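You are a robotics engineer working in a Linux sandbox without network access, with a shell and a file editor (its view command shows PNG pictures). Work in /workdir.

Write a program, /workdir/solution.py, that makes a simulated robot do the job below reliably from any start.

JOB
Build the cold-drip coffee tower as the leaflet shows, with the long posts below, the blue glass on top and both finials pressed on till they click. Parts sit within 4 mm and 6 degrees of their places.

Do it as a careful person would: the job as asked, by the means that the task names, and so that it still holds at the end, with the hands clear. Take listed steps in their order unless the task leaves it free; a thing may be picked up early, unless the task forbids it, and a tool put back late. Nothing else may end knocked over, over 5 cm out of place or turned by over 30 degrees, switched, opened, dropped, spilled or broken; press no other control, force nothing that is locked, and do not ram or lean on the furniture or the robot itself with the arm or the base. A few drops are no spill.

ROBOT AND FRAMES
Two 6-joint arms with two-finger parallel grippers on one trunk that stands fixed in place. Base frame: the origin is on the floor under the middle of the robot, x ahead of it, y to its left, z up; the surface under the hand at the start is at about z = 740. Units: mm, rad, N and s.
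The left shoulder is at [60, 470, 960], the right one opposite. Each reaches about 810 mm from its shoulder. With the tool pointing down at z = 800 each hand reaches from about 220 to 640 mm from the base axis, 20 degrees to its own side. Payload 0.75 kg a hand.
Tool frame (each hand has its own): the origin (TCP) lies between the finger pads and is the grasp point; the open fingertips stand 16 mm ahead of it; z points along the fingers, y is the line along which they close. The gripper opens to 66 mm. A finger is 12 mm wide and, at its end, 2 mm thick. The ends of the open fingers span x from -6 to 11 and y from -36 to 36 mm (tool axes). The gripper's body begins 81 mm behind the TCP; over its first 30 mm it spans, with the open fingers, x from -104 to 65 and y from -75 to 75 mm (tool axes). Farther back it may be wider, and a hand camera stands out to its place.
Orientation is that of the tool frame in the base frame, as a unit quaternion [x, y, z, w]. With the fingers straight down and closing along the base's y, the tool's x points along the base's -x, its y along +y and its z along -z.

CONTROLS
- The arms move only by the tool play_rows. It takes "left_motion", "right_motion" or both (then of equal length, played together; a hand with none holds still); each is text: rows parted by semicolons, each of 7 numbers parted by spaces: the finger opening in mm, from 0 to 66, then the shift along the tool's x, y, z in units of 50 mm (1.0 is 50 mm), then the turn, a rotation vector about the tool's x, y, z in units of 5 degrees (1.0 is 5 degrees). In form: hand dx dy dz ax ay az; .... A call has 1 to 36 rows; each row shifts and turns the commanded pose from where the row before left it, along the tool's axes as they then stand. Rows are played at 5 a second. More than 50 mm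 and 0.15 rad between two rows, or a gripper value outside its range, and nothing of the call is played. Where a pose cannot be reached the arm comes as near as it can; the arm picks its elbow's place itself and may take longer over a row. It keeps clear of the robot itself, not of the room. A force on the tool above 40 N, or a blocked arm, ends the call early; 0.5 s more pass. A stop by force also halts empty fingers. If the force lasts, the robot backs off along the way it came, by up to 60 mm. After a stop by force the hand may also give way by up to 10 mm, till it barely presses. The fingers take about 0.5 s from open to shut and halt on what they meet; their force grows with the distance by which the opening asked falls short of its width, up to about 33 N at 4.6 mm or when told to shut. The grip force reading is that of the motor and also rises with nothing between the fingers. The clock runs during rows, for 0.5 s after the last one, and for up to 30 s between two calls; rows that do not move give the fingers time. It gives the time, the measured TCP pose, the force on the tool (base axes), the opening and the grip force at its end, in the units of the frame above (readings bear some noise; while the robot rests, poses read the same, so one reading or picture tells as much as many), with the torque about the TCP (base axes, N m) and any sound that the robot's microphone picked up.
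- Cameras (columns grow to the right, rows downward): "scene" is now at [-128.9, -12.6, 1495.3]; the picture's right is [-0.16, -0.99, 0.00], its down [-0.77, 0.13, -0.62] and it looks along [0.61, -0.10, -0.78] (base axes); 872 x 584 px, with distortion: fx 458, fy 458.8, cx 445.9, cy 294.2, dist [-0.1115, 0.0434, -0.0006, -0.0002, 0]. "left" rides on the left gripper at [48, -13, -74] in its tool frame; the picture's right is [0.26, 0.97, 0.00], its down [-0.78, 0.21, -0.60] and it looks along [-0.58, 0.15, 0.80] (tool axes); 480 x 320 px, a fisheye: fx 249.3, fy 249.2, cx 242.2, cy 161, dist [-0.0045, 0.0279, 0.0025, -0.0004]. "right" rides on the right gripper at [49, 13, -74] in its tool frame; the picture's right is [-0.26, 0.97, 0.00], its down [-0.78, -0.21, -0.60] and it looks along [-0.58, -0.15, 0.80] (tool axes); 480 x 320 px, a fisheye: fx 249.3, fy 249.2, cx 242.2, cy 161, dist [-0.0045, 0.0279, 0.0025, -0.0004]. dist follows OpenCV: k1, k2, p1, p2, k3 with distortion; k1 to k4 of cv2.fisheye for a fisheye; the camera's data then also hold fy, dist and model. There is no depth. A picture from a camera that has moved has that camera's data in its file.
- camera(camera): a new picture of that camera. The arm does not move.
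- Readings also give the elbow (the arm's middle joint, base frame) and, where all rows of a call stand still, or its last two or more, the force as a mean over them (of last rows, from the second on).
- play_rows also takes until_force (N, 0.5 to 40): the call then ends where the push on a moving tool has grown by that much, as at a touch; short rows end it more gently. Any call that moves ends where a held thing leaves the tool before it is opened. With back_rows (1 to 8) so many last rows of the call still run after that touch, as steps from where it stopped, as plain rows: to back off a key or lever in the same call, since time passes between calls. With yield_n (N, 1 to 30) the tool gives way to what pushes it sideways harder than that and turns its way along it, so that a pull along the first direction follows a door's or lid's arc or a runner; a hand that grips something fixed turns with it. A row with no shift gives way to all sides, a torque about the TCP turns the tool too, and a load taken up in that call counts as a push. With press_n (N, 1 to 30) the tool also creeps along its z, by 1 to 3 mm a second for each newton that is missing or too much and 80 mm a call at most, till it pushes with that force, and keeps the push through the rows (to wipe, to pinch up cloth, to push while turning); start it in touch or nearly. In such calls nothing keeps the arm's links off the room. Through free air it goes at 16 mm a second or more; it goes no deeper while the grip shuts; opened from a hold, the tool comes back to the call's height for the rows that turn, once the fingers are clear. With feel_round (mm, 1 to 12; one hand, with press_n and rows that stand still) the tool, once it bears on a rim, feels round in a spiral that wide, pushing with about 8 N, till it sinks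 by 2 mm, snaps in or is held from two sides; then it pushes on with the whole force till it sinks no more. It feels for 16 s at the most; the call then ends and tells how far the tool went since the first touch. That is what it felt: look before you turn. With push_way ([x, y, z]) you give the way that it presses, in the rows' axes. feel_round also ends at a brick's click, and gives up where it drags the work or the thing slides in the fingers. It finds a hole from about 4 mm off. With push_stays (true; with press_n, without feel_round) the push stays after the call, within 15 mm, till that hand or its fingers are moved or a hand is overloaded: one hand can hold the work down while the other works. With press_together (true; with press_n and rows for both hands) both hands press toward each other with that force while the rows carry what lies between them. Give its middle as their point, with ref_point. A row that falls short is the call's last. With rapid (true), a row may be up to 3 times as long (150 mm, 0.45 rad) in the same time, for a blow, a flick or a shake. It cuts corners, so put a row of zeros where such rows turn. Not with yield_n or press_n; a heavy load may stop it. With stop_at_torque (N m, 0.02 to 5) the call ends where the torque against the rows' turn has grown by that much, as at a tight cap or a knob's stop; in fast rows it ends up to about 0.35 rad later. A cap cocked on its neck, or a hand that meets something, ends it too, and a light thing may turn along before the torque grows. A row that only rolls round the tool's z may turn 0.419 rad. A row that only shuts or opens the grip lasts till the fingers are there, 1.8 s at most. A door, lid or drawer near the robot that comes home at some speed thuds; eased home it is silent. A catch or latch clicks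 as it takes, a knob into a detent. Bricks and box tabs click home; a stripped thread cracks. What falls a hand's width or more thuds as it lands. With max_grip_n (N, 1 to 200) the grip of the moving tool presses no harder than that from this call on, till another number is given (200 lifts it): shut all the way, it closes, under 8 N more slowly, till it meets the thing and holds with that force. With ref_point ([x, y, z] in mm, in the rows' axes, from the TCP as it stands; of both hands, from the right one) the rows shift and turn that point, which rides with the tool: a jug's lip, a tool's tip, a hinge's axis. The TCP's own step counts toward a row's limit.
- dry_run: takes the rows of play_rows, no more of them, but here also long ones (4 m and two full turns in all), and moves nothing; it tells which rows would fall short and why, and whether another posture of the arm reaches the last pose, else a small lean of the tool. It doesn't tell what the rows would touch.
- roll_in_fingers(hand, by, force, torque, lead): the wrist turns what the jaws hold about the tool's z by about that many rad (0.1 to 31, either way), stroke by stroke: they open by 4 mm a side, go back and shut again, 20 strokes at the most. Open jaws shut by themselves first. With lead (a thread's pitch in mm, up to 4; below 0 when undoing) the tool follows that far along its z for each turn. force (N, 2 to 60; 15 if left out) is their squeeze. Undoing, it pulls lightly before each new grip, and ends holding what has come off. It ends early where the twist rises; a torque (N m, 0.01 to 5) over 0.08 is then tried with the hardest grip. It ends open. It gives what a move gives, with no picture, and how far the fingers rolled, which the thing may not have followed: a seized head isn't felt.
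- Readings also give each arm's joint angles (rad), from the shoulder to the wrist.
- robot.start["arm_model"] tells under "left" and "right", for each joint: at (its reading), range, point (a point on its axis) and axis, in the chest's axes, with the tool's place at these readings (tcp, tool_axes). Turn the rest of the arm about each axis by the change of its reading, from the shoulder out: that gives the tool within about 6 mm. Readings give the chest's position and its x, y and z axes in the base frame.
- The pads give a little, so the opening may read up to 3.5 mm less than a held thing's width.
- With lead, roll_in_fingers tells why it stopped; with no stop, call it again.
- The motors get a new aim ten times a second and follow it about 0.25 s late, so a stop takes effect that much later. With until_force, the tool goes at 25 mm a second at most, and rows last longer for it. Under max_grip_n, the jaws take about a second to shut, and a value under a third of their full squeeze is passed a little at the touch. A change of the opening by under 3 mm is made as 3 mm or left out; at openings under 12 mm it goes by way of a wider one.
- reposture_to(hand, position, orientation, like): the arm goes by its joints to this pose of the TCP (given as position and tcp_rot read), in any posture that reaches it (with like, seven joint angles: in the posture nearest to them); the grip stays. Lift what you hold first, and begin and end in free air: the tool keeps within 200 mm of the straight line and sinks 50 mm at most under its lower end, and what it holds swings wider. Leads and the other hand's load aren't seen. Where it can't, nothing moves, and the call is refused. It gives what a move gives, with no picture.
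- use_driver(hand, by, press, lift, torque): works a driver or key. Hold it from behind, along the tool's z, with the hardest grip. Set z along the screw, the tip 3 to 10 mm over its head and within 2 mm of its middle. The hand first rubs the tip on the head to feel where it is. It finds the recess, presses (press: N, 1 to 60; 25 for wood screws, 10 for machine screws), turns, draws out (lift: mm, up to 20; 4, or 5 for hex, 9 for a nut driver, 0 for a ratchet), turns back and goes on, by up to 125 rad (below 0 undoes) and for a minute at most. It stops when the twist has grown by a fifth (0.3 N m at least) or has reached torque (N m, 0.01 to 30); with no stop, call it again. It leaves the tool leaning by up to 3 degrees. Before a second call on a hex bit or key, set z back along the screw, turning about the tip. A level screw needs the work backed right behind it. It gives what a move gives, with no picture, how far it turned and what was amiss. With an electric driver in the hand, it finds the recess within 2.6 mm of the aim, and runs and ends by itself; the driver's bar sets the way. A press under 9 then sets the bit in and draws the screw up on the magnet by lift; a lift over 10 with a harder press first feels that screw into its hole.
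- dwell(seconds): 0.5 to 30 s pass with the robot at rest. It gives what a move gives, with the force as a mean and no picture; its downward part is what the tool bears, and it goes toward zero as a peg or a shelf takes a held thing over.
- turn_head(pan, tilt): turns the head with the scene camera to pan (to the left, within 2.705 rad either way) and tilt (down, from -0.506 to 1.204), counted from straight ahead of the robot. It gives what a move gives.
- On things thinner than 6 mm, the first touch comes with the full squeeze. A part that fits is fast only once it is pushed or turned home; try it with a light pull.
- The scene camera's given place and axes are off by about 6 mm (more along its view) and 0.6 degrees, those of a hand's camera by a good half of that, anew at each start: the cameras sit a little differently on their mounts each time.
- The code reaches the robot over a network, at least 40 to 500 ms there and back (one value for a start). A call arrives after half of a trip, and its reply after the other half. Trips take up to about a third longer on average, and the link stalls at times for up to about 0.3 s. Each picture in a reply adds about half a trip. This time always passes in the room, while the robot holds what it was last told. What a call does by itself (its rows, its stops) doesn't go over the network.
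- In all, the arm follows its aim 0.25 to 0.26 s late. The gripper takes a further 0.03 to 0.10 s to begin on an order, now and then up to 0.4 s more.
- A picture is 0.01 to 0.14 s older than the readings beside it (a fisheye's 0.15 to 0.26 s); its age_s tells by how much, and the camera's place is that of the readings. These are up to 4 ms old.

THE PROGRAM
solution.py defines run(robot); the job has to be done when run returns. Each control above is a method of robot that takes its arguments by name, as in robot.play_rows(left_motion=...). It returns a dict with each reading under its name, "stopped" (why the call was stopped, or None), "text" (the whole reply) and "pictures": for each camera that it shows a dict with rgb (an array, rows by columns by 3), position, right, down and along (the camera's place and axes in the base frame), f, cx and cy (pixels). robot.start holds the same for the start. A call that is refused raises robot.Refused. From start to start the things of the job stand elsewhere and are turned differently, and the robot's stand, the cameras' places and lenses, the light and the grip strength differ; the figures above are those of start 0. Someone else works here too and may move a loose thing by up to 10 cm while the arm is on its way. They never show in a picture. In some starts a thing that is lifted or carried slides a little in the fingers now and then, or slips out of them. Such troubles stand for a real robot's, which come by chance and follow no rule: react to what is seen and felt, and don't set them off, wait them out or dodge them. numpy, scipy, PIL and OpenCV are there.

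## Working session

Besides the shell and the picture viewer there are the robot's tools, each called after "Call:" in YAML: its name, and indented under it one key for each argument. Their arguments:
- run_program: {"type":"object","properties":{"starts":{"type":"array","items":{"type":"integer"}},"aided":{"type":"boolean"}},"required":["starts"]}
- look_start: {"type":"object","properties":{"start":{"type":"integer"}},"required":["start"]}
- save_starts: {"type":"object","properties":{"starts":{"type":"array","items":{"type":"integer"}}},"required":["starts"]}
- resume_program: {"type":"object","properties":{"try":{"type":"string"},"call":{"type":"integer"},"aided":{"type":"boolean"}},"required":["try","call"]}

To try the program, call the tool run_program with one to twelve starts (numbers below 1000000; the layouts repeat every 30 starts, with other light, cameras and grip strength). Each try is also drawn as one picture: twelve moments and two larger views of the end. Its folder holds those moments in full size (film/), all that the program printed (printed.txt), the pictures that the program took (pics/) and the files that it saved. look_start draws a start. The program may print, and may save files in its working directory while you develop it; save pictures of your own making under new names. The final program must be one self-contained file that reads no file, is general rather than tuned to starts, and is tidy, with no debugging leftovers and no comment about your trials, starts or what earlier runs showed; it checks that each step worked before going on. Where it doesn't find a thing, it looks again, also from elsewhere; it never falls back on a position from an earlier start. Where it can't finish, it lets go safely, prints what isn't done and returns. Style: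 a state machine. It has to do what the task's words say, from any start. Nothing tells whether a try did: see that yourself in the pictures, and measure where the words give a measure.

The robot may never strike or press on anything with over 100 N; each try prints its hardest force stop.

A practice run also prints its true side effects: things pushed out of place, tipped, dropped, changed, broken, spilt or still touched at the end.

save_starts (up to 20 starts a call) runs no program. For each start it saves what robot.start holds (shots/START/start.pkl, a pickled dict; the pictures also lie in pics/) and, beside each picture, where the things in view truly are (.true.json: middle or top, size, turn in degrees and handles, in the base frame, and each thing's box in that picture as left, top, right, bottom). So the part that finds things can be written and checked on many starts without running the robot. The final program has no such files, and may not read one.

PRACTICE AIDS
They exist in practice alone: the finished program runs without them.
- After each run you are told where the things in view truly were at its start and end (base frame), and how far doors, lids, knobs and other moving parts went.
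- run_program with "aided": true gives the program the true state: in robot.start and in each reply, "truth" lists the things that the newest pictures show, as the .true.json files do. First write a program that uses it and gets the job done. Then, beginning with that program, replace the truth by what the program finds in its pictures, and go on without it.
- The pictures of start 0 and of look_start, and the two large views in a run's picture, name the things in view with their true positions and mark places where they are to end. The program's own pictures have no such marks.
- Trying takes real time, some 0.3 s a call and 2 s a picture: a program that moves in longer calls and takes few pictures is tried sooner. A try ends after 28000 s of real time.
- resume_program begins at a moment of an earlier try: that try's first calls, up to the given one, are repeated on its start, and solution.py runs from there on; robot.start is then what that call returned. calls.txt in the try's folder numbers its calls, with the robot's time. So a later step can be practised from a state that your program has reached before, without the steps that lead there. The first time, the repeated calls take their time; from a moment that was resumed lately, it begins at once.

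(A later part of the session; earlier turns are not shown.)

```bash
cd /workdir && cat src/45_world*
```

```text
# ---------------------------------------------------------------- seeing

FEW_POINTS = 12      # with fewer outline points in view, a picture tells nothing about a body
TABLE_AREA = (185, -660), (790, 540)
AGREES = 0.42        # share of a body's outline that has to be found for the body to count as seen
SURE = 0.62          # and the share from which no better pose is looked for
ASTRAY = np.array([3, 3, 5, 0.1, 0.1, 0.05])      # how a part may lean or hang on whatever it has met
PROPPED = [lean * DEGREE for lean in (74, 106, 58, 122)]      # leans at which to look for a part that lies against another


def on_table(shift, turn_angle=0.0):
    return np.array([shift, shift, 0, 0, 0, turn_angle])


def anyhow(shift, turn_angle):
    return np.array([shift] * 3 + [turn_angle] * 3)


def table_grid(xs, ys):
    return np.stack(np.meshgrid(xs, ys, [TABLE]), -1)[:, :, 0]


def tilted(kind, lean, count, sweep=2 * np.pi):
    """Poses in which a part with this lean rests on the table's origin, at so many bearings."""
    shape, axes = SHAPES[kind], about_y(lean)
    height = TABLE - (shape.points @ axes[2]).min() * (lean > 0)
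    rest = Pose(height * UP - (axes @ shape.middle) * (1, 1, 0), axes)
    return [Pose(R=about_z(sweep * k / count)) * rest for k in range(count)]


def standing(kind):
    """The poses in which a part may stand."""
    return tilted(kind, 0, *{"base": (18, np.pi), "bridge": (24, np.pi), "board": (48, 2 * np.pi)}.get(kind, (1,)))


def leans_of(kind):
    """The leans at which a round part may lie, or stand on its head."""
    if kind not in BALANCE:
        return []
    _, _, radii, heights = SHAPES[kind].bands.T[:4]
    hull = ConvexHull(np.c_[np.r_[radii, -radii, 0], np.r_[heights, heights, SHAPES[kind].high[2]]])
    leans = []
    for (x, z, _), ends in zip(hull.equations, hull.points[hull.simplices]):
        along = (ends - (0, BALANCE[kind])) @ (z, -x)
        if x > -0.01 and z > -0.9 and along.min() < 0 < along.max() and np.ptp(along) > 12:
            leans.append(np.arctan2(abs(x), -z))
    return leans


class World:
    """The arms, cameras and parts, and the fitting of their models to pictures."""

    def __init__(self, start):
        self.belief = Belief()
        self.random = np.random.default_rng(0)
        self.arms = [Arm(name, self.belief, start) for name in ("left", "right")]
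        self.head = HeadCamera(self.belief)
        self.parts = [Part(kind, self.belief) for kind in (
            "base", "board", "long post", "long post", "short post", "short post", "bridge", "bridge", "blue glass",
            "carafe", "amber glass", "lid", "finial", "finial", "filter")]
        self.base, self.board = self.parts[:2]
        for part, x in zip(self.parts[2:6], PEGS):
            part.put(Pose((x, 0, RACK)), np.array([0.3, 0.3, 0.1, 0.008, 0.008, 0]), self.board)
            part.doubted = False
        self.backdrop = np.array([[2000.0, 0, 0]])        # points on the leaflet and the wall
        self.beyond = cKDTree(self.backdrop)              # spots of the table's plane that are no table
        self.bare_table = None

    @property
    def missing(self):
        return [part for part in self.parts if part.doubted]

    @property
    def floor(self):
        """How low the arms may go: while parts are missing, they keep above them."""
        return TABLE + (170 if self.bare_table is None else 85 if self.missing else 0)

    def read(self, reply, moved):
        for arm in self.arms:
            arm.read(reply)
        self.belief.forget(moved.slop)
        self.belief.loosen(moved.slop, SLOP)
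        self.belief.loosen(moved.offsets, 0.2 * SLOP)

    def other(self, arm):
        return self.arms[arm is self.arms[0]]

    def bodies(self):
        return [part for part in self.parts if part.known] + [finger for arm in self.arms for finger in arm.fingers]

    def screens(self, camera):
        """Balls that stand for whatever of the arms may hide things from this camera."""
        count = len(LINK_RADII)
        return np.vstack([arm.balls(arm.q, arm.opening)[:count + len(HAND_BALLS) * (arm.camera is not camera)]
                          for arm in self.arms])

    def open_view(self, camera, picture):
        view = View(picture)
        camera.register(view)
        view.pose = camera.pose
        eye, table = view.pose.p, table_grid(np.arange(240, 720, 12.0), np.arange(-500, 400, 12.0)).reshape(-1, 3)
        table = table[view.shows(view.pixels(table)) & ~screened(eye, table, self.screens(camera))]
        covered = np.isfinite(cast_all([(body.shape, body.pose) for body in self.bodies()], eye, unit(table - eye))[0])
        view.balance(table[~covered], np.array([225.0, 222.0, 215.0]) if camera.white is None else camera.white)
        camera.white = view.white
        return view

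    def outlines(self, view, camera, wanted, step=3.0):
        bodies = self.bodies()
        view.pose = camera.pose
        return Outlines(view, [(body.shape, body.pose) for body in bodies],
                        [bodies.index(body) for body in wanted], self.screens(camera), step)

    def jump(self, view, camera, wanted, slot):
        """Moves one slot of the belief, within its spread, to where the wanted bodies match the colours best."""
        values, vectors = np.linalg.eigh(self.belief.cov[slot, slot])
        root = vectors * np.sqrt(np.maximum(values, 0))
        lines, bodies, own = self.outlines(view, camera, wanted, 4.0), self.bodies(), camera.motion()
        if len(lines.owner) < FEW_POINTS:
            return
        chosen = np.arange(0, len(lines.owner), 1 + len(lines.owner) // 250)
        motions = {number: (bodies[number].motion() - own)[:, slot] @ root for number in set(lines.owner)}
        rates = np.array([lines.rates[i] @ motions[lines.owner[i]] for i in chosen])
        sizes, vectors = np.linalg.eigh(np.einsum("pik,pil->kl", rates, rates) / len(chosen))
        sizes = np.sqrt(np.maximum(sizes, 1e-9))
        if sizes.max() < 1.5:
            return
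        rates, best, spread = rates @ vectors, np.zeros(len(sizes)), 1.3 * sizes.max()
        for count in (1500, 500, 300, 200, 200):
            tries = best + self.random.normal(size=(count, len(sizes))) * np.minimum(1.3, spread / sizes) * (sizes > 0.7)
            tries[0] = best
            score = lines.match(view, chosen, (rates @ tries.T).transpose(2, 0, 1), min(spread / 2, 8))
            best = tries[(score - 0.004 * (tries ** 2).sum(1)).argmax()]
            if spread < 1.5:
                break
            spread /= 2.8
        self.belief.mean[slot] += root @ vectors @ best

    def evidence(self, view, camera, wanted, reach):
        """What the edges near the outlines say about the belief, and for each body in view the share found."""
        lines, bodies, own = self.outlines(view, camera, wanted), self.bodies(), camera.motion()
        offsets, quality = lines.search(view, reach)
        size = len(self.belief.mean)
        information, pull, shares = np.zeros((size, size)), np.zeros(size), {}
        for number in np.unique(lines.owner):
            body, mine = bodies[number], lines.owner == number
            if mine.sum() < FEW_POINTS:
                continue
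            miss, trust, slack = offsets[mine], lines.trust[mine], lines.slack[mine].mean()
            shares[body] = np.average((np.abs(miss) < 0.45 * reach + 0.1 + slack) & (quality[mine] > 0.2), weights=trust)
            middle = lines.world[mine].mean(0)
            rates = np.c_[np.einsum("pi,pik->pk", lines.normal[mine], lines.rates[mine]) @ lever(middle), 1 + 0 * miss]
            scale = 0.3 * (reach + slack)
            weights = trust * quality[mine] / (1 + (miss / scale) ** 2) / scale ** 2 * 0.5
            shift = 0.5 * body.shape.vague + 0.12 * length(middle - view.pose.p) / view.focal[0]
            fault = np.square(np.r_[anyhow(shift, 0.1 * shift / 30), 0.3 + 0.5 * slack])
            local = rates.T @ (rates * weights[:, None])
            damping = np.linalg.inv(np.eye(7) + local * fault)
            motion = lever(-middle) @ (body.motion() - own)
            information += motion.T @ (damping @ local)[:6, :6] @ motion
            pull += motion.T @ (damping @ rates.T @ (weights * miss))[:6]
        return information, pull, shares

    def fit(self, view, camera, wanted=None):
        """Updates the belief from a view; tells for each body in it the share of its outline that was found."""
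        belief = self.belief
        if wanted is None:
            wanted = [body for body in self.bodies() if body.slot
                      or body.arm.opening > 3 and (body.arm.calibrated or body.arm.camera is camera)]
        prior, cov, shares = belief.mean.copy(), belief.cov, {}
        own = [finger for finger in wanted if finger.kind == "finger" and finger.arm.camera is camera]
        if own:
            self.jump(view, camera, own, camera.error)
        self.jump(view, camera, [body for body in wanted if body not in own and body.slot], camera.slot)
        for body in wanted:
            if body.slot and self.spread(body, view) > 1.2:
                self.jump(view, camera, self.group(body), body.slot)
        for reach, least in ((4.5, 0.3), (3, 0.35), (2, AGREES), (2, AGREES)):
            information, pull, found = self.evidence(view, camera, wanted, reach)
            shares.update(found)
            if min(found.values(), default=1) < least:
                wanted = [body for body in wanted if found.get(body, 1) >= least]
                information, pull, _ = self.evidence(view, camera, wanted, reach)
            cov = np.linalg.solve(np.eye(len(prior)) + belief.cov @ information, belief.cov)
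            belief.mean = prior + cov @ (pull + information @ (belief.mean - prior))
        belief.cov = (cov + cov.T) / 2
        view.pose = camera.pose
        return {body: 0 if body.slot and body.doubted and self.explained(body, view) else share
                for body, share in shares.items()}

    def explained(self, part, view):
        """Whether a part's pose merely covers other parts of the same stuff in a view."""
        eye, skin = view.pose.p, part.pose.out(part.shape.skin)
        others = [other for other in self.parts if other.known and not other.doubted and other not in self.group(part)]
        own, anyway = (cast_all([(body.shape, body.pose) for body in bodies], eye, unit(skin - eye))[1]
                       for bodies in ([part], others))
        return (own == anyway)[own != OTHER].mean() > 0.45

    def seek(self, part, view, camera, share, sigmas):
        """Searches round a part's pose for one that shows more of its outline than this share; tells the best share."""
        belief = self.belief
        best = mean, cov = belief.mean, belief.cov
        for scale, scatter in ((0.5, 0), (1, 0), (0.6, 1), (0.6, 1)):
            belief.mean, belief.cov = mean.copy(), cov.copy()
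            part.loosen(scale * sigmas)
            belief.mean[part.slot] += scatter * self.random.multivariate_normal(
                np.zeros(6), (belief.cov - cov)[part.slot, part.slot], check_valid="ignore")
            found = self.fit(view, camera, self.group(part)).get(part, 0)
            if found > max(share + 0.12, AGREES):
                share, best = found, (belief.mean, belief.cov)
            if share > 0.75:
                break
        belief.mean, belief.cov = best
        view.pose = camera.pose
        return share

    def spread(self, part, view):
        """Roughly how many pixels the part may be off by its own uncertainty."""
        sigmas = np.sqrt(np.abs(np.diag(self.belief.cov)[part.slot]))
        return ((sigmas[:3].max() + sigmas[3:].max() * part.shape.reach) * view.focal[0]
                / length(part.middle - view.pose.p))

    def group(self, part):
        """The part and those that stand on it."""
        return [part] + [rider for rider in self.parts if rider.carrier is part]

    def likely_places(self, part, view, camera, rests, propped):
        """Poses where the picture has the part's colours in a patch of its size, the best first.

        The part rests on the table or on a plate, or is propped up from the table against something.
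        """
        (x0, y0), (x1, y1) = TABLE_AREA
        shape, group = part.shape, self.group(part)
        step = 3.0 if shape.reach < 45 else 5.0
        spots = table_grid(np.arange(x0, x1, step), np.arange(y0, y1, step)).reshape(-1, 3)
        spots = spots[np.isinf(self.beyond.query(spots, distance_upper_bound=4)[0])] - TABLE * UP
        plates = {plate: top for plate, top in ((self.base, PLATE), (self.board, RACK))
                  if plate.known and part.kind in STYLES and not propped}
        for plate, top in plates.items():
            spots[(np.abs(plate.pose.into(spots)) < plate.shape.high)[:, :2].all(1), 2] = top
        colours = view.odds[..., sorted({stuff for member in group for stuff in member.shape.stuffs})].sum(-1)
        middles = spots + rests[0].out(shape.middle)
        pixels = view.pixels(middles)
        size = shape.reach * view.focal[0] / (1.3 * (view.pose.p[2] - TABLE))
        near, around = (view.sample(cv2.blur(colours, (int(k * size) | 1,) * 2), pixels) for k in (1.2, 4))
        keep = np.flatnonzero(view.shows(pixels, -10) & (near > 0.1))
        keep = keep[~screened(view.pose.p, middles[keep] + 10 * UP, self.screens(camera) * (1, 1, 1, 0.8))]
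        taken = cKDTree(np.vstack([self.backdrop] + [other.pose.out(other.shape.skin) for other in self.parts
                                                     if other.known and other not in group and other not in plates]))
        if propped:
            keep = keep[taken.query(middles[keep])[0] < shape.reach]
        if not len(keep):
            return
        skin = np.vstack([shape.skin] + [rider.local.out(rider.shape.skin) for rider in group[1:]])
        spots, probes, scores = spots[keep], skin[self.random.choice(len(skin), 60)], []
        for rest in rests:
            pixels = view.pixels(spots[:, None] + rest.out(probes))
            scores.append(np.where(view.shows(pixels), view.sample(colours, pixels), 0.3).mean(1) - around[keep])
        scores = np.array(scores)
        while scores.max() > 0.2:
            r, s = np.unravel_index(scores.argmax(), scores.shape)
            pose = rests[r].shifted(spots[s])
            alike = [np.trace(rest.R.T @ pose.R) > 2.5 for rest in rests]
            scores[np.ix_(alike, np.linalg.norm(spots - spots[s], axis=1) < 0.3 * shape.reach + 8)] = 0
            gaps = taken.query(pose.out(skin), distance_upper_bound=20)[0]
            if (gaps < 4).mean() < 0.12 and (gaps.min() < 15 or not propped):
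                yield pose

    def find(self, part, view, camera, share, fallen):
        """Searches all of a view for a pose that suits a part clearly better than the believed one, of this share.

        Tells the share of the pose that is then believed. Leaning poses are tried only if the part may have fallen.
        """
        belief, group, close = self.belief, self.group(part), camera is not self.head
        before = best = belief.mean, belief.cov, part.anchor, part.carrier
        record, natural = max(share + 0.08, 0.6), [0] + leans_of(part.kind) * fallen
        for lean in natural + PROPPED * (len(natural) > 1):
            propped = lean not in natural
            rests = tilted(part.kind, lean, 30 if lean < 3 else 1) if lean else standing(part.kind)
            for pose in islice(self.likely_places(part, view, camera, rests, propped), 6 * (record < 0.92 - 0.1 * propped)):
                belief.mean, belief.cov = before[0].copy(), before[1].copy()
                part.put(pose, on_table(5, 0.12 * (len(rests) > 1)) + ASTRAY * (1 if propped else 0.4 * (lean > 0)))
                shares = self.fit(view, camera, group)
                found, handicap = np.mean(list(shares.values())) if part in shares else 0, 0.04 * (lean > 0) + 0.04 * propped
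                if close and fallen and not propped and part.kind in STYLES and 0.35 < found < 0.75:
                    found, handicap = self.seek(part, view, camera, found, 1.5 * ASTRAY), 0.08
                if found - handicap > record:
                    share, record, best = found, found - handicap, (belief.mean, belief.cov, part.anchor, None)
                if found > 0.85:
                    break
            belief.mean, belief.cov, part.anchor, part.carrier = before
            view.pose = camera.pose
        belief.mean, belief.cov, part.anchor, part.carrier = best
        view.pose = camera.pose
        return share

    def map_table(self, view):
        """Finds from the head's view where the table is bare, and where the leaflet and the wall begin."""
        grid = table_grid(np.arange(180, 1000, 5.0), np.arange(-750, 600, 5.0))
        points, eye = grid.reshape(-1, 3), view.pose.p
        pixels = view.pixels(points)
        parts = [(part.shape, part.pose) for part in self.parts if part.known]
        covered = np.isfinite(cast_all(parts, eye, unit(points - eye))[0]) | screened(eye, points, self.screens(self.head))
        grey = cv2.GaussianBlur(view.rgb.mean(2), (0, 0), 0.8)
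        printed = cv2.dilate(1 - grey / np.maximum(cv2.morphologyEx(grey, cv2.MORPH_CLOSE, np.ones((9, 9))), 1), None)
        white = view.odds[..., TOP] + view.odds[..., STEEL]
        plain = (view.sample(white, pixels) > 0.5) & (view.sample(printed, pixels) < 0.08)
        covered, plain, shown = (a.reshape(grid.shape[:2]).astype(np.uint8) for a in (covered, plain, view.shows(pixels)))
        covered = cv2.dilate(covered, np.ones((7, 7)))
        strange = cv2.morphologyEx((1 - plain) & (1 - covered) & shown, cv2.MORPH_CLOSE, np.ones((17, 17)))
        strange = cv2.morphologyEx(strange, cv2.MORPH_OPEN, np.ones((17, 17)))
        foot = grid[(strange > cv2.erode(strange, np.ones((3, 3)))) & (grid[..., 0] > 480) & (grid[..., 1] > -640)
                    & (grid[..., 1] < 300)][::2]
        self.backdrop = np.vstack([self.backdrop] + [foot + (0.4 * z - 5, 0, z) for z in range(0, 280, 12)])
        self.beyond = cKDTree(np.vstack([self.backdrop, grid[(strange > 0) & (grid[..., 0] > 480)]]))
        bare = cv2.erode((plain | covered) & shown & (1 - strange), np.ones((7, 7)), borderValue=0) > 0
        bare &= (grid[..., 0] > 255) & (grid[..., 0] < 640) & (np.abs(grid[..., 1]) < 500)
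        self.bare_table = grid[::2, ::2][bare[::2, ::2]]
```

```bash
cd /workdir && cat src/60_job*
```

```text
# ---------------------------------------------------------------- the tower

Step = namedtuple("Step", "kind height entry")      # entry: how far above its seat the part may first touch
LOWER = PLATE + LONG                                # undersides of the bridges, above the table
UPPER = LOWER + BRIDGE + SHORT
STEPS = [Step("carafe", PLATE, 7),
         *[Step("long post", PLATE, PIN)] * 2,
         Step("bridge", LOWER, LONG_TENON),
         Step("amber glass", LOWER + BRIDGE - FOOT, FOOT),
         Step("filter", LOWER + BRIDGE - FOOT + 3.8, 55),
         *[Step("short post", LOWER + BRIDGE, LONG_TENON - BRIDGE)] * 2,
         Step("bridge", UPPER, SHORT_TENON),
         *[Step("finial", UPPER + BRIDGE, SHORT_TENON - BRIDGE)] * 2,
         Step("blue glass", UPPER + BRIDGE - FOOT, FOOT),
         Step("lid", UPPER + BRIDGE - FOOT + 72.6, 8)]
PAIRED = ("long post", "short post", "finial")


class Tower:
    """The parts that stand on the base, in the leaflet's order, and the seat of the next one."""

    def __init__(self, base):
        self.base, self.built, self.clicked = base, [], set()

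    @property
    def step(self):
        return STEPS[len(self.built)]

    @property
    def kind(self):
        return self.step.kind

    def open_sides(self):
        if self.kind not in PAIRED:
            return [0]
        return [side for side in (-1, 1) if not any(part.kind == self.kind and part.local.p[0] * side > 0
                                                    for part in self.built)]

    def place(self, side):
        """The next part's place by the leaflet, in the base's frame."""
        return Pose((side * SPAN, 0, self.step.height))

    def seats(self, part, side):
        """Whether the part sits in the next place."""
        return (part.kind == self.kind and part.carrier is self.base and not part.doubted and part.local.lean < 5 * DEGREE
                and np.hypot(*offset_of(part, part.local, self.place(side))) < 3.5)

    def fast(self, part):
        return part.kind != "finial" or part in self.clicked

    def admit(self, part):
        """Counts a part as built if it is home in an open place."""
        home = self.fast(part) and any(self.seats(part, side) for side in self.open_sides())
        self.built += [part] * home
        return home

    def outlook(self, kind, loose):
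        """How things will stand when the last part of a kind has its turn, with its seat and entry."""
        kinds = [step.kind for step in STEPS]
        last = max(number for number, other in enumerate(kinds) if other == kind)
        poses = [self.base.pose * Pose((SPAN * (other in PAIRED) * (-1) ** number, 0, height))
                 for number, (other, height, _) in enumerate(STEPS)]
        added = [poses[number].out(SHAPES[kinds[number]].skin) for number in range(len(self.built), last)]
        gone = [part for part in loose if part.kind in STYLES and part.kind not in kinds[last:]]
        return Outlook(gone, np.vstack(added + [np.zeros((0, 3))])), poses[last], STEPS[last].entry

    def seat(self, side):
        """The next part's pose that suits the parts below it, as they stand."""
        seat = self.place(side)
        posts = sorted([part for part in self.built if "post" in part.kind and part.kind != self.kind][-2:],
                       key=lambda part: part.local.p[0])
        tips = [part.local.out(part.shape.high * UP) for part in posts]
        if self.kind == "bridge":
            seat.p[:2], span = (tips[0] + tips[1])[:2] / 2, tips[1] - tips[0]
            seat.R = about_z(np.arctan2(span[1], span[0]))
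        elif self.kind in ("short post", "finial"):
            seat.p[:2] = tips[side > 0][:2]
        elif tips:
            seat.p[:2] = [part for part in self.built if part.kind not in PAIRED][-1].local.p[:2]
        return self.base.pose * seat


def offset_of(part, pose, seat):
    """How far a part at this pose lies beside the seat (a bridge at its worse hole), and how far above it."""
    if part.kind != "bridge":
        return length((pose.p - seat.p)[:2]), pose.p[2] - seat.p[2]
    holes = np.array([[-SPAN, 0, 0], [SPAN, 0, 0]])
    misses = pose.out(holes) - seat.out(holes * np.sign(pose.R[:, 0] @ seat.R[:, 0]))
    return np.linalg.norm(misses[:, :2], axis=1).max(), misses[:, 2].max()


# ---------------------------------------------------------------- the job

IN_HAND = np.array([1.5, 0.4, 1.5, 0.015, 0.05, 0.015])      # how a part may settle in the fingers
SEATED = np.array([0.8, 0.8, 1.5, 0.012, 0.012, 0.006])      # how a part may settle on its seat
SLID = np.array([6, 0.5, 6, 0.04, 0.2, 0.04])                # how it may slide in them
CLICK = "snap"                                                # what the microphone makes of a finial going home
STRADDLE = 8.5                                                # the opening at which both fingers bear on a finial's top
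SETBACKS = 14                                                 # troubles and stops with one part before giving up

Visit = namedtuple("Visit", "part spot sight")


class Job:
    """The state machine: each state is a method that does its work and returns the next state."""

    def __init__(self, robot):
        self.robot = robot
        self.world = World(robot.start)
        self.planner = Planner(self.world)
        self.tower = Tower(self.world.base)
        self.servos = {arm: Servo(robot, self.world, arm) for arm in self.world.arms}
        self.part = self.arm = self.hold = self.stop = self.spin = self.side = None
        self.setbacks, self.tries, self.retried = 0, 0, False
        self.shares = {}             # what each camera's last close look has found
        self.searched = []           # the visits paid in search of missing parts

    def run(self):
        state = self.survey
        while state:
            try:
                state = state()
            except (Trouble, self.robot.Refused) as trouble:
                print("trouble:", trouble)
                self.setbacks += 1
                state = self.give_up if self.setbacks > SETBACKS else self.recover

    # ------------------------------------------------------------ states

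    def survey(self):
        """Finds the parts with the head's camera, then lets each hand find its own true place among them."""
        world = self.world
        self.robot.turn_head(pan=-0.1, tilt=0.88)
        self.park(*world.arms)
        view = self.snap(world.head)
        for part in world.missing:
            world.find(part, view, world.head, 0, fallen=False)
            part.doubted = not part.known
        world.fit(view, world.head)
        world.map_table(view)
        for part in world.parts:
            if part.known and not part.carrier and world.beyond.query(part.pose.p)[0] < 10:
                part.forget()
        for arm in world.arms:
            self.calibrate(arm)
            self.park(arm)
        return self.take_stock

    def take_stock(self):
        """Checks that the loose parts are where they were."""
        if len(self.tower.built) == len(STEPS):
            return self.finish
        if self.setbacks > SETBACKS:
            return self.give_up
        if any(map(self.tower.admit, self.loose())):
            return self.take_stock
        self.scan(self.world.head)
        if self.world.missing:
            return self.comb
        self.searched = []
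        return self.regain if self.arm and self.arm.held else self.look_ahead

    def comb(self):
        """Looks for a missing part with a hand's camera: where it seems to be, where it was, then all round."""
        world, part = self.world, self.world.missing[0]
        done = [visit for visit in self.searched if visit.part is part]
        grid = table_grid((240, 430, 620), np.arange(-500, 500, 180)).reshape(-1, 3)
        spots = [(spot, 1) for spot in (part.trace, *sorted(grid, key=lambda spot: length(spot - part.trace)))]
        for spot, limit in ([(part.middle, 3)] if part.known else []) + spots:
            sights = [visit.sight for visit in done if length(visit.spot - spot) < 45]
            if len(sights) < limit and len(done) < len(spots) + 8:
                break
        else:
            self.searched, self.setbacks = [], self.setbacks + SETBACKS // 2
            raise Trouble(f"cannot find the {part.kind}")
        points = spot + min(part.shape.reach, 40) * np.array([(0.5, 0, 0), (-0.5, 0, 0), (0, 0.5, 0), (0, -0.5, 0)])
        aim = points, 200 if limit > 1 else 250, len(sights) * 15 * DEGREE, sights[-1] if sights else None
        arm = self.viewer(*aim)
        if self.view_from(arm, *aim):
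            self.scan(arm.camera)
        self.searched.append(Visit(part, spot, spot - arm.camera.pose.p))
        if not part.known and len(done) < 2:
            self.park(*world.arms)
        return self.take_stock

    def look_ahead(self):
        """Moves aside a part that the growing tower would bar from the hands."""
        planner, tower, loose = self.planner, self.tower, self.loose()
        for part in loose:
            near = length((part.pose.p - tower.base.pose.p)[:2]) < 260
            if near and part.kind in STYLES and part.carrier is not tower.base:
                outlook, seat, entry = tower.outlook(part.kind, loose)
                later = min(planner.takings(part, outlook).values(), default=99)
                takings, plan = planner.takings(part) if later > RELAY else {}, None
                if min(takings.values(), default=99) < later - RELAY:
                    plan = planner.shunt(part, takings, planner.settings(part, seat, entry, outlook), outlook)
                elif later == 99:
                    plan = planner.unblock(part, loose)
                if plan:
                    return self.begin(plan)
        return self.choose

    def choose(self):
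        """Picks the part, arm and hold for the next step; of two seats the harder one comes first."""
        planner, tower, options = self.planner, self.tower, []
        parts = [part for part in self.loose() if part.kind == tower.kind]
        takings = {part: planner.takings(part) for part in [part for part in parts if part.carrier is tower.base] or parts}
        for side in tower.open_sides():
            settings = planner.settings(next(iter(takings)), tower.seat(side), tower.step.entry)
            plans = [plan for part in takings if (plan := planner.transfer(part, takings[part], settings))]
            if plans:
                options.append((min(settings.values()), min(plans, key=lambda plan: plan.cost), side))
        if options:
            return self.begin(*max(options, key=lambda option: option[0])[1:])
        for part in takings:
            if plan := planner.unblock(part, self.loose()):
                return self.begin(plan)
        raise Trouble(f"no way to bring the {tower.kind} to its seat")

    def begin(self, plan, side=None):
        _, self.part, self.arm, self.hold, self.stop = plan
        self.side, self.spin, self.tries, self.retried = side, None, 0, False
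        return self.approach

    def approach(self):
        """Brings the open fingers round the part, looking at it on the way."""
        part, arm, hold, servo = self.part, self.arm, self.hold, self.servos[self.arm]
        stance = self.planner.taking(self.planner.room(arm, part), part, hold)
        self.travel(arm, stance.postures[1], hold.opening, stance.postures)
        for back in (25, 0):
            believed = part.pose
            if self.find_near(part, arm.camera, leeway(part)) < AGREES:
                part.doubt()
            if part.doubted or (np.abs(believed.twist_to(part.pose)) > anyhow(12, 0.25)).any():
                raise Trouble(f"the {part.kind} is not where it was")
            target = hold.beside(part.pose * stance.spin * hold.tool, back)
            servo.line(target, stride=14)
        if length(target.p - arm.pose.p) > 1.5:
            servo.line(target, stride=5)
        return self.grasp

    def grasp(self):
        """Shuts the fingers, lifts the part straight up and sees how it lies in them."""
        part, arm, servo = self.part, self.arm, self.servos[self.arm]
        servo.fingers(0)
        if not self.holding():
            part.doubt()
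            raise Trouble(f"the fingers missed the {part.kind}")
        if part.carrier:
            part.carrier.loosen(on_table(1, 0.01))
        rise = lift_of(part)
        part.put(centred(arm.pose.inverse() * part.pose, arm.pad, part.kind), IN_HAND, arm)
        arm.held, servo.heard = part, ""
        servo.lag.load(STYLES[part.kind].mass)
        servo.line(arm.pose.shifted(rise * UP), stride=9)
        self.watch(arm)
        return self.carry

    def carry(self):
        """Brings the part above its seat, with the other hand's camera watching from the side."""
        part, arm, observer = self.part, self.arm, self.world.other(self.arm)
        stance = self.stance()
        if not stance:
            raise Trouble(f"the {part.kind} cannot be set down as it is held")
        self.spin = stance.spin
        posted = not self.stop and self.post(observer, stance.postures)
        posted &= not self.travel(arm, stance.postures[1], 0, stance.postures)
        part.loosen(IN_HAND)
        if not self.stop and not posted:
            self.post(observer, stance.postures)
        return self.set_down if self.stop else self.align

    def set_down(self):
        """Stands the part on the table."""
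        for height in (6, -1):
            self.watch(self.arm)
            self.servos[self.arm].line(self.tool_at(height), stride=7, learn=height > 0)
        self.let_go(Pose(self.stop.p + (self.part.pose.p - self.stop.p) * (1, 1, 0), (self.stop * self.spin).R),
                    on_table(2, 0.02), None)
        if self.stop.lean > TOPPLED:
            self.part.doubt()
        self.setbacks += 1
        return self.take_stock

    def align(self):
        """Lowers the part to just above the first touch, until it is true to its seat."""
        servo, hover = self.servos[self.arm], self.entry() + 7
        self.watch(*self.world.arms)
        self.check_base()
        for way in [[hover]] + 3 * [[hover + 14, hover]]:
            servo.line(*map(self.tool_at, way), stride=6, still=2)
            self.watch(*self.world.arms)
            if self.offset()[0] < STYLES[self.part.kind].play:
                break
        return self.insert

    def insert(self):
        """Tries the part a little way into its seat, and if it goes, all the way."""
        stages = [(self.entry() - 8, self.entry() - 3)] * (self.entry() > 10)
        for height, enough in stages + [(-1.3, 3.0)]:
            if not self.sink(height, enough) and not self.sink(height - 5, enough):
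                return self.withdraw
        return self.press if self.part.kind == "finial" else self.release

    def withdraw(self):
        """Lifts a part that has not gone in, for another try."""
        self.tries += 1
        if self.tries % 4 == 0:
            raise Trouble(f"the {self.part.kind} does not go in")
< truncated lines 311-344 >
... hands' cameras that the part is home."""
        part, shares = self.part, []
        for arm in (self.arm, self.world.other(self.arm)):
            shares.append(self.find_near(part, arm.camera, ASTRAY))
            if shares[-1] > 0.7 and self.tower.seats(part, self.side):
                break
        if max(shares) < AGREES:
            part.doubt()
        if not self.tower.admit(part):
            raise Trouble(f"the {part.kind} is not home")
        self.setbacks = 0
        return self.take_stock

    def recover(self):
        """Works out what has become of the part in hand, and brings the hand clear to go on from there."""
        part, arm = self.part, self.arm
        if not arm:
            return self.take_stock if all(arm.calibrated for arm in self.world.arms) else self.survey
        servo = self.servos[arm]
        self.planner.failures[part, arm, self.hold] += 1
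        if arm.held and self.holding():
            beside, above = self.offset() if self.spin else (99, 0)
            if beside < 30 and above < self.entry() + HOVER - 5:
                servo.line(arm.pose.shifted((self.entry() + HOVER - above) * UP), stride=6, learn=False)
            self.jostle()
            self.find_near(part, arm.camera, SLID)
            return self.take_stock
        if arm.held:
            part.forget()
            arm.held = None
            servo.lag.load(0)
        servo.fingers(max(self.hold.opening, arm.opening))
        self.arm = None
        if part.doubted or Room(self.world, arm).clearance(arm.q, arm.opening) < 15:
            servo.line(self.hold.beside(arm.pose, 40), stride=10)
            self.scan(arm.camera)
        self.check_tower()
        return self.take_stock

    def regain(self):
        """Tries again with the part that is still held; if that has failed before, by way of the table."""
        if self.stop or self.retried or not self.stance():
            self.stop = self.planner.way_down(self.part, self.arm, self.hold) or self.stop
        self.retried = True
        return self.carry

    def finish(self):
        """Clears the hands away and makes sure that the tower still stands."""
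        self.park(*self.world.arms)
        self.check_tower()
        self.park(*self.world.arms)
        print("the tower is built")

    def give_up(self):
        """Sets down what is held, clears the hands away and tells what is left undone."""
        for attempt in (self.put_away, *(partial(self.park, arm) for arm in self.world.arms)):
            try:
                attempt()
            except (Trouble, self.robot.Refused) as trouble:
                print("trouble:", trouble)
        print("not done:", ", ".join(step.kind for step in STEPS[len(self.tower.built):]) or "parking the arms")

    def put_away(self):
        if self.arm and self.arm.held and self.holding():
            self.stop = self.planner.way_down(self.part, self.arm, self.hold)
            if self.stop:
                self.carry()
                self.set_down()

    # ------------------------------------------------------------ looking

    def snap(self, camera):
        return self.world.open_view(camera, self.robot.camera(camera=camera.name)["pictures"][camera.name])

    def look(self, camera):
        view = self.snap(camera)
        return view, self.world.fit(view, camera)

    def calibrate(self, arm):
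        """Lets a hand's camera see the parts from several places, which tells where the arm's joints truly stand."""
        near, agreed = np.array([260, -200.0 * arm.side, TABLE]), 0
        centre = self.world.base.pose.p if self.world.base.known else self.world.base.trace
        for target, distance, pitch in 2 * ((near + (170, 0, 0), 330, 0), (near, 240, 0), (centre, 220, 40)):
            if agreed < 3 and self.view_from(arm, target[None], distance, pitch * DEGREE):
                shares = [share for body, share in self.look(arm.camera)[1].items() if body.slot]
                agreed += np.median(shares or [0]) > SURE
        if agreed < 2:
            raise Trouble(f"the {arm.name} hand's camera does not see the parts where the head's does")
        arm.calibrated = True

    def scan(self, camera):
        """Searches a picture for the loose parts that are missing, or that it does not show well where they should be."""
        world = self.world
        view, shares = self.look(camera)
        for part in self.loose():
            if part.carrier not in world.arms and (part in world.missing or shares.get(part, 1) < SURE):
                before = shares.get(part, 0)
                share = self.search(part, view, camera, before)
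                if part.known and camera is not world.head and share > SURE and clear_in(view, part):
                    part.doubted = False
                elif part in shares and before < 0.25 and share == before and camera is not world.head:
                    part.forget()
                if share > before and len(world.group(part)) > 1:
                    shares.update(world.fit(view, camera, world.group(part)))

    def search(self, part, view, camera, share):
        """Searches a view for a part: round its believed pose, in its seat and all over; tells the best share."""
        world, tower = self.world, self.tower
        if part.known and 0 < share < SURE:
            share = world.seek(part, view, camera, share, leeway(part))
        if part.known and not part.doubted:
            if share > SURE:
                return share
            before = part.middle
            found = world.find(part, view, camera, share, fallen=False)
            if found > share or share < 0.25:
                part.doubted, part.trace = True, np.r_[before[:2], TABLE]
            return found
        if not part.known and part.kind == tower.kind and world.base.known:
            for side in tower.open_sides():
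                part.put(tower.place(side), SEATED, world.base)
                if (found := world.seek(part, view, camera, 0, ASTRAY)) > SURE:
                    return found
            part.anchor = part.carrier = None
        if part.carrier and share > SURE:
            return share
        return world.find(part, view, camera, share, fallen=True)

    def find_near(self, part, camera, sigmas):
        """Looks at a part, and if it does not show well, round about it; tells the share of its outline found."""
        view, self.shares[camera] = self.look(camera)
        share = self.shares[camera].get(part, 0)
        if part in self.shares[camera] and share < SURE:
            share = self.world.seek(part, view, camera, share, sigmas)
        if not part.carrier and part.pose.lean > TOPPLED:
            share = self.world.find(part, view, camera, share, fallen=True)
        return share

    def check_base(self):
        """Makes sure that the hands' last pictures showed the base where it is believed to be."""
        base = self.world.base
        if not self.tower.built and max(shares.get(base, 0) for shares in self.shares.values()) < SURE:
            base.doubt()
            raise Trouble("the base is not where it was")

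    def check_tower(self):
        """Makes sure that the built parts are still there, from near by if the head's camera does not show one well."""
        built, shares = self.tower.built, self.look(self.world.head)[1]
        for number, part in enumerate(built):
            if shares.get(part, 1) < AGREES and part.kind != "filter":
                arm = self.viewer(*(aim := (part.middle[None], 200, 35 * DEGREE)))
                gone = self.view_from(arm, *aim) and self.find_near(part, arm.camera, ASTRAY) < 0.25
                if gone and part in self.shares[arm.camera]:
                    del built[number:]
                    part.forget()
                    raise Trouble(f"the {part.kind} is no longer on the tower")

    def watch(self, *arms):
        """Looks at the held part, the holding hand first."""
        shares = [self.find_near(self.part, arm.camera, SLID) for arm in sorted(arms, key=lambda arm: not arm.held)]
        if not self.holding():
            raise Trouble(f"the {self.part.kind} has left the fingers")
        if max(shares) < AGREES:
            raise Trouble(f"the {self.part.kind} is not seen in the fingers")

    def viewer(self, *aim):
        """The free arm that has the best viewpoint."""
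        return min((arm for arm in self.world.arms if not arm.held), key=lambda arm: min(
            (cost for cost, _ in self.planner.viewpoints(self.planner.room(arm, None), *aim)), default=99))

    def view_from(self, arm, points, distance, pitch, across=None, busy=()):
        """Takes the arm to where its camera sees the points, clear of the busy postures of the other arm."""
        other = self.world.other(arm)
        for balls in (np.vstack([other.balls(q, WIDE) for q in (other.q, *busy)]), None):
            for _, goal in self.planner.viewpoints(Room(self.world, arm, other=balls), points, distance, pitch, across)[:3]:
                if self.go(arm, goal, WIDE):
                    return True
            if busy:
                break
            self.park(other)
        return False

    def post(self, observer, busy):
        """Sets the other hand to watch the joint that is being made, across the holding hand's own view."""
        seat = self.goal().shifted(self.entry() * UP)
        points = seat.out([(x, 0, z) for z in (-5, 15) for x in ((-SPAN, SPAN) if self.part.kind == "bridge" else (0,))])
        across = seat.p - (self.arm.tool(busy[0]) * self.arm.camera.local).p
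        return self.view_from(observer, points, 190 if self.part.kind == "bridge" else 150, 35 * DEGREE, across, busy)

    # ------------------------------------------------------------ moving

    def go(self, arm, goal, opening):
        """Takes the arm to a posture if there is a free way, slowly where it is narrow."""
        room = Room(self.world, arm)
        width = arm.opening if arm.held else max(opening, arm.opening)
        way = room.route(goal, width, self.world.random)
        if way:
            self.servos[arm].grip = opening
            self.servos[arm].follow(way, lambda q: np.clip(8 + room.clearance(q, width, True), 14, 45), still=2)
        return bool(way)

    def travel(self, arm, goal, opening, busy=()):
        """Takes the arm to a posture; tells whether the other arm had to make way, for it or for the busy postures."""
        other = self.world.other(arm)
        mine, theirs = np.vstack([arm.balls(q, WIDE) for q in (goal, *busy)]), other.balls(other.q, other.opening)
        apart = np.linalg.norm(mine[:, None, :3] - theirs[:, :3], axis=2) - mine[:, 3:] - theirs[:, 3]
        if apart.min() > 22 and self.go(arm, goal, opening):
            return False
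        self.park(other)
        if not self.go(arm, goal, opening):
            raise Trouble(f"no free way for the {arm.name} arm")
        return True

    def park(self, *arms):
        for arm in arms:
            point = np.array([230, -520.0 * arm.side, 1020])
            goal = arm.joints(Pose(point, heading(arm.bearing(point), 0)))
            if np.abs(goal - arm.q).max() > 0.1 and not self.go(arm, goal, 0 if arm.held else WIDE):
                raise Trouble(f"no free way back for the {arm.name} arm")

    def sink(self, height, enough):
        """Lowers the held part towards a height above its seat; tells whether it has come low enough."""
        self.servos[self.arm].line(self.tool_at(height), stride=5, learn=False, still=2)
        self.jostle()
        self.watch(*self.world.arms)
        return self.offset()[1] < enough

    def bear_down(self, touch, forces):
        """Pushes down from the touch with one force after another until there is a click or the hand slides away."""
        arm, servo, drift = self.arm, self.servos[self.arm], np.zeros(3)
        try:
            for newtons in forces:
                if CLICK in servo.heard or length(touch.p - arm.pose.p) > 4.5:
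                    break
                servo.push(touch.shifted(-drift), newtons)
                drift += 0.6 * (arm.pose.p - touch.p) * (1, 1, 0)
            servo.push(arm.pose, 0)
        except Trouble as trouble:
            print("trouble:", trouble)
        self.jostle()
        if CLICK in servo.heard:
            self.tower.clicked.add(self.part)

    def let_go(self, pose, sigmas, carrier):
        """Opens the fingers and draws the hand back from the part, which is then believed at this pose."""
        arm, servo = self.arm, self.servos[self.arm]
        servo.fingers(self.hold.opening)
        arm.held = None
        servo.lag.load(0)
        self.part.put(pose, sigmas, carrier)
        servo.line(self.hold.beside(arm.pose, APPROACH), stride=14, still=2)

    # ------------------------------------------------------------ reckoning

    def loose(self):
        return [part for part in self.world.parts if part not in self.tower.built]

    def goal(self):
        return self.stop or self.tower.seat(self.side)

    def entry(self):
        return 0.0 if self.stop else self.tower.step.entry

    def stance(self):
        """How the arm would stand with the held part at its goal."""
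        return self.planner.setting(self.planner.room(self.arm, self.part), self.part, self.hold, self.goal(),
                                    self.entry(), self.part.local.inverse())

    def tool_at(self, height):
        """The tool's pose that has the held part this far above its goal."""
        return (self.goal() * self.spin * self.part.local.inverse()).shifted(height * UP)

    def offset(self):
        return offset_of(self.part, self.part.pose, self.goal())

    def holding(self):
        return -8 < self.arm.opening - self.hold.width < 4

    def jostle(self):
        """Allows for what a touch may have done to the held part and to the tower."""
        self.part.loosen(IN_HAND * 0.7)
        self.world.base.loosen(on_table(0.3, 0.002))
        for part in self.tower.built:
            part.loosen(SEATED * (0.2, 0.2, 0, 0.2, 0.2, 0.2))


def leeway(part):
    """By how much a part may be off from where it is believed to rest."""
    return on_table(6, 0.15) + ASTRAY * (part.carrier is not None or part.pose.lean > 0.03)


def clear_in(view, part):
    """Whether a view shows a part from near enough to be sure of it."""
    return view.shows(view.pixels(part.middle), 20) and length(part.middle - view.pose.p) < 300 + 2 * part.shape.reach


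def centred(pose, pad, kind):
    """A part's pose in the tool frame once the fingers have drawn it square between them."""
    axes = pose.R[:, [2, 0] if kind == "bridge" else [2]].T
    twist = np.zeros(6)
    for axis in axes:
        if abs(axis[1]) < 0.2:
            twist[3:] -= axis[1] * unit(np.cross(axis, (0, 1, 0)))
    pose = Pose(pad).nudged(twist) * Pose(-pad) * pose
    return pose if kind == "bridge" else pose.shifted((0, pad[1] - pose.p[1], 0))


def run(robot):
    Job(robot).run()
```

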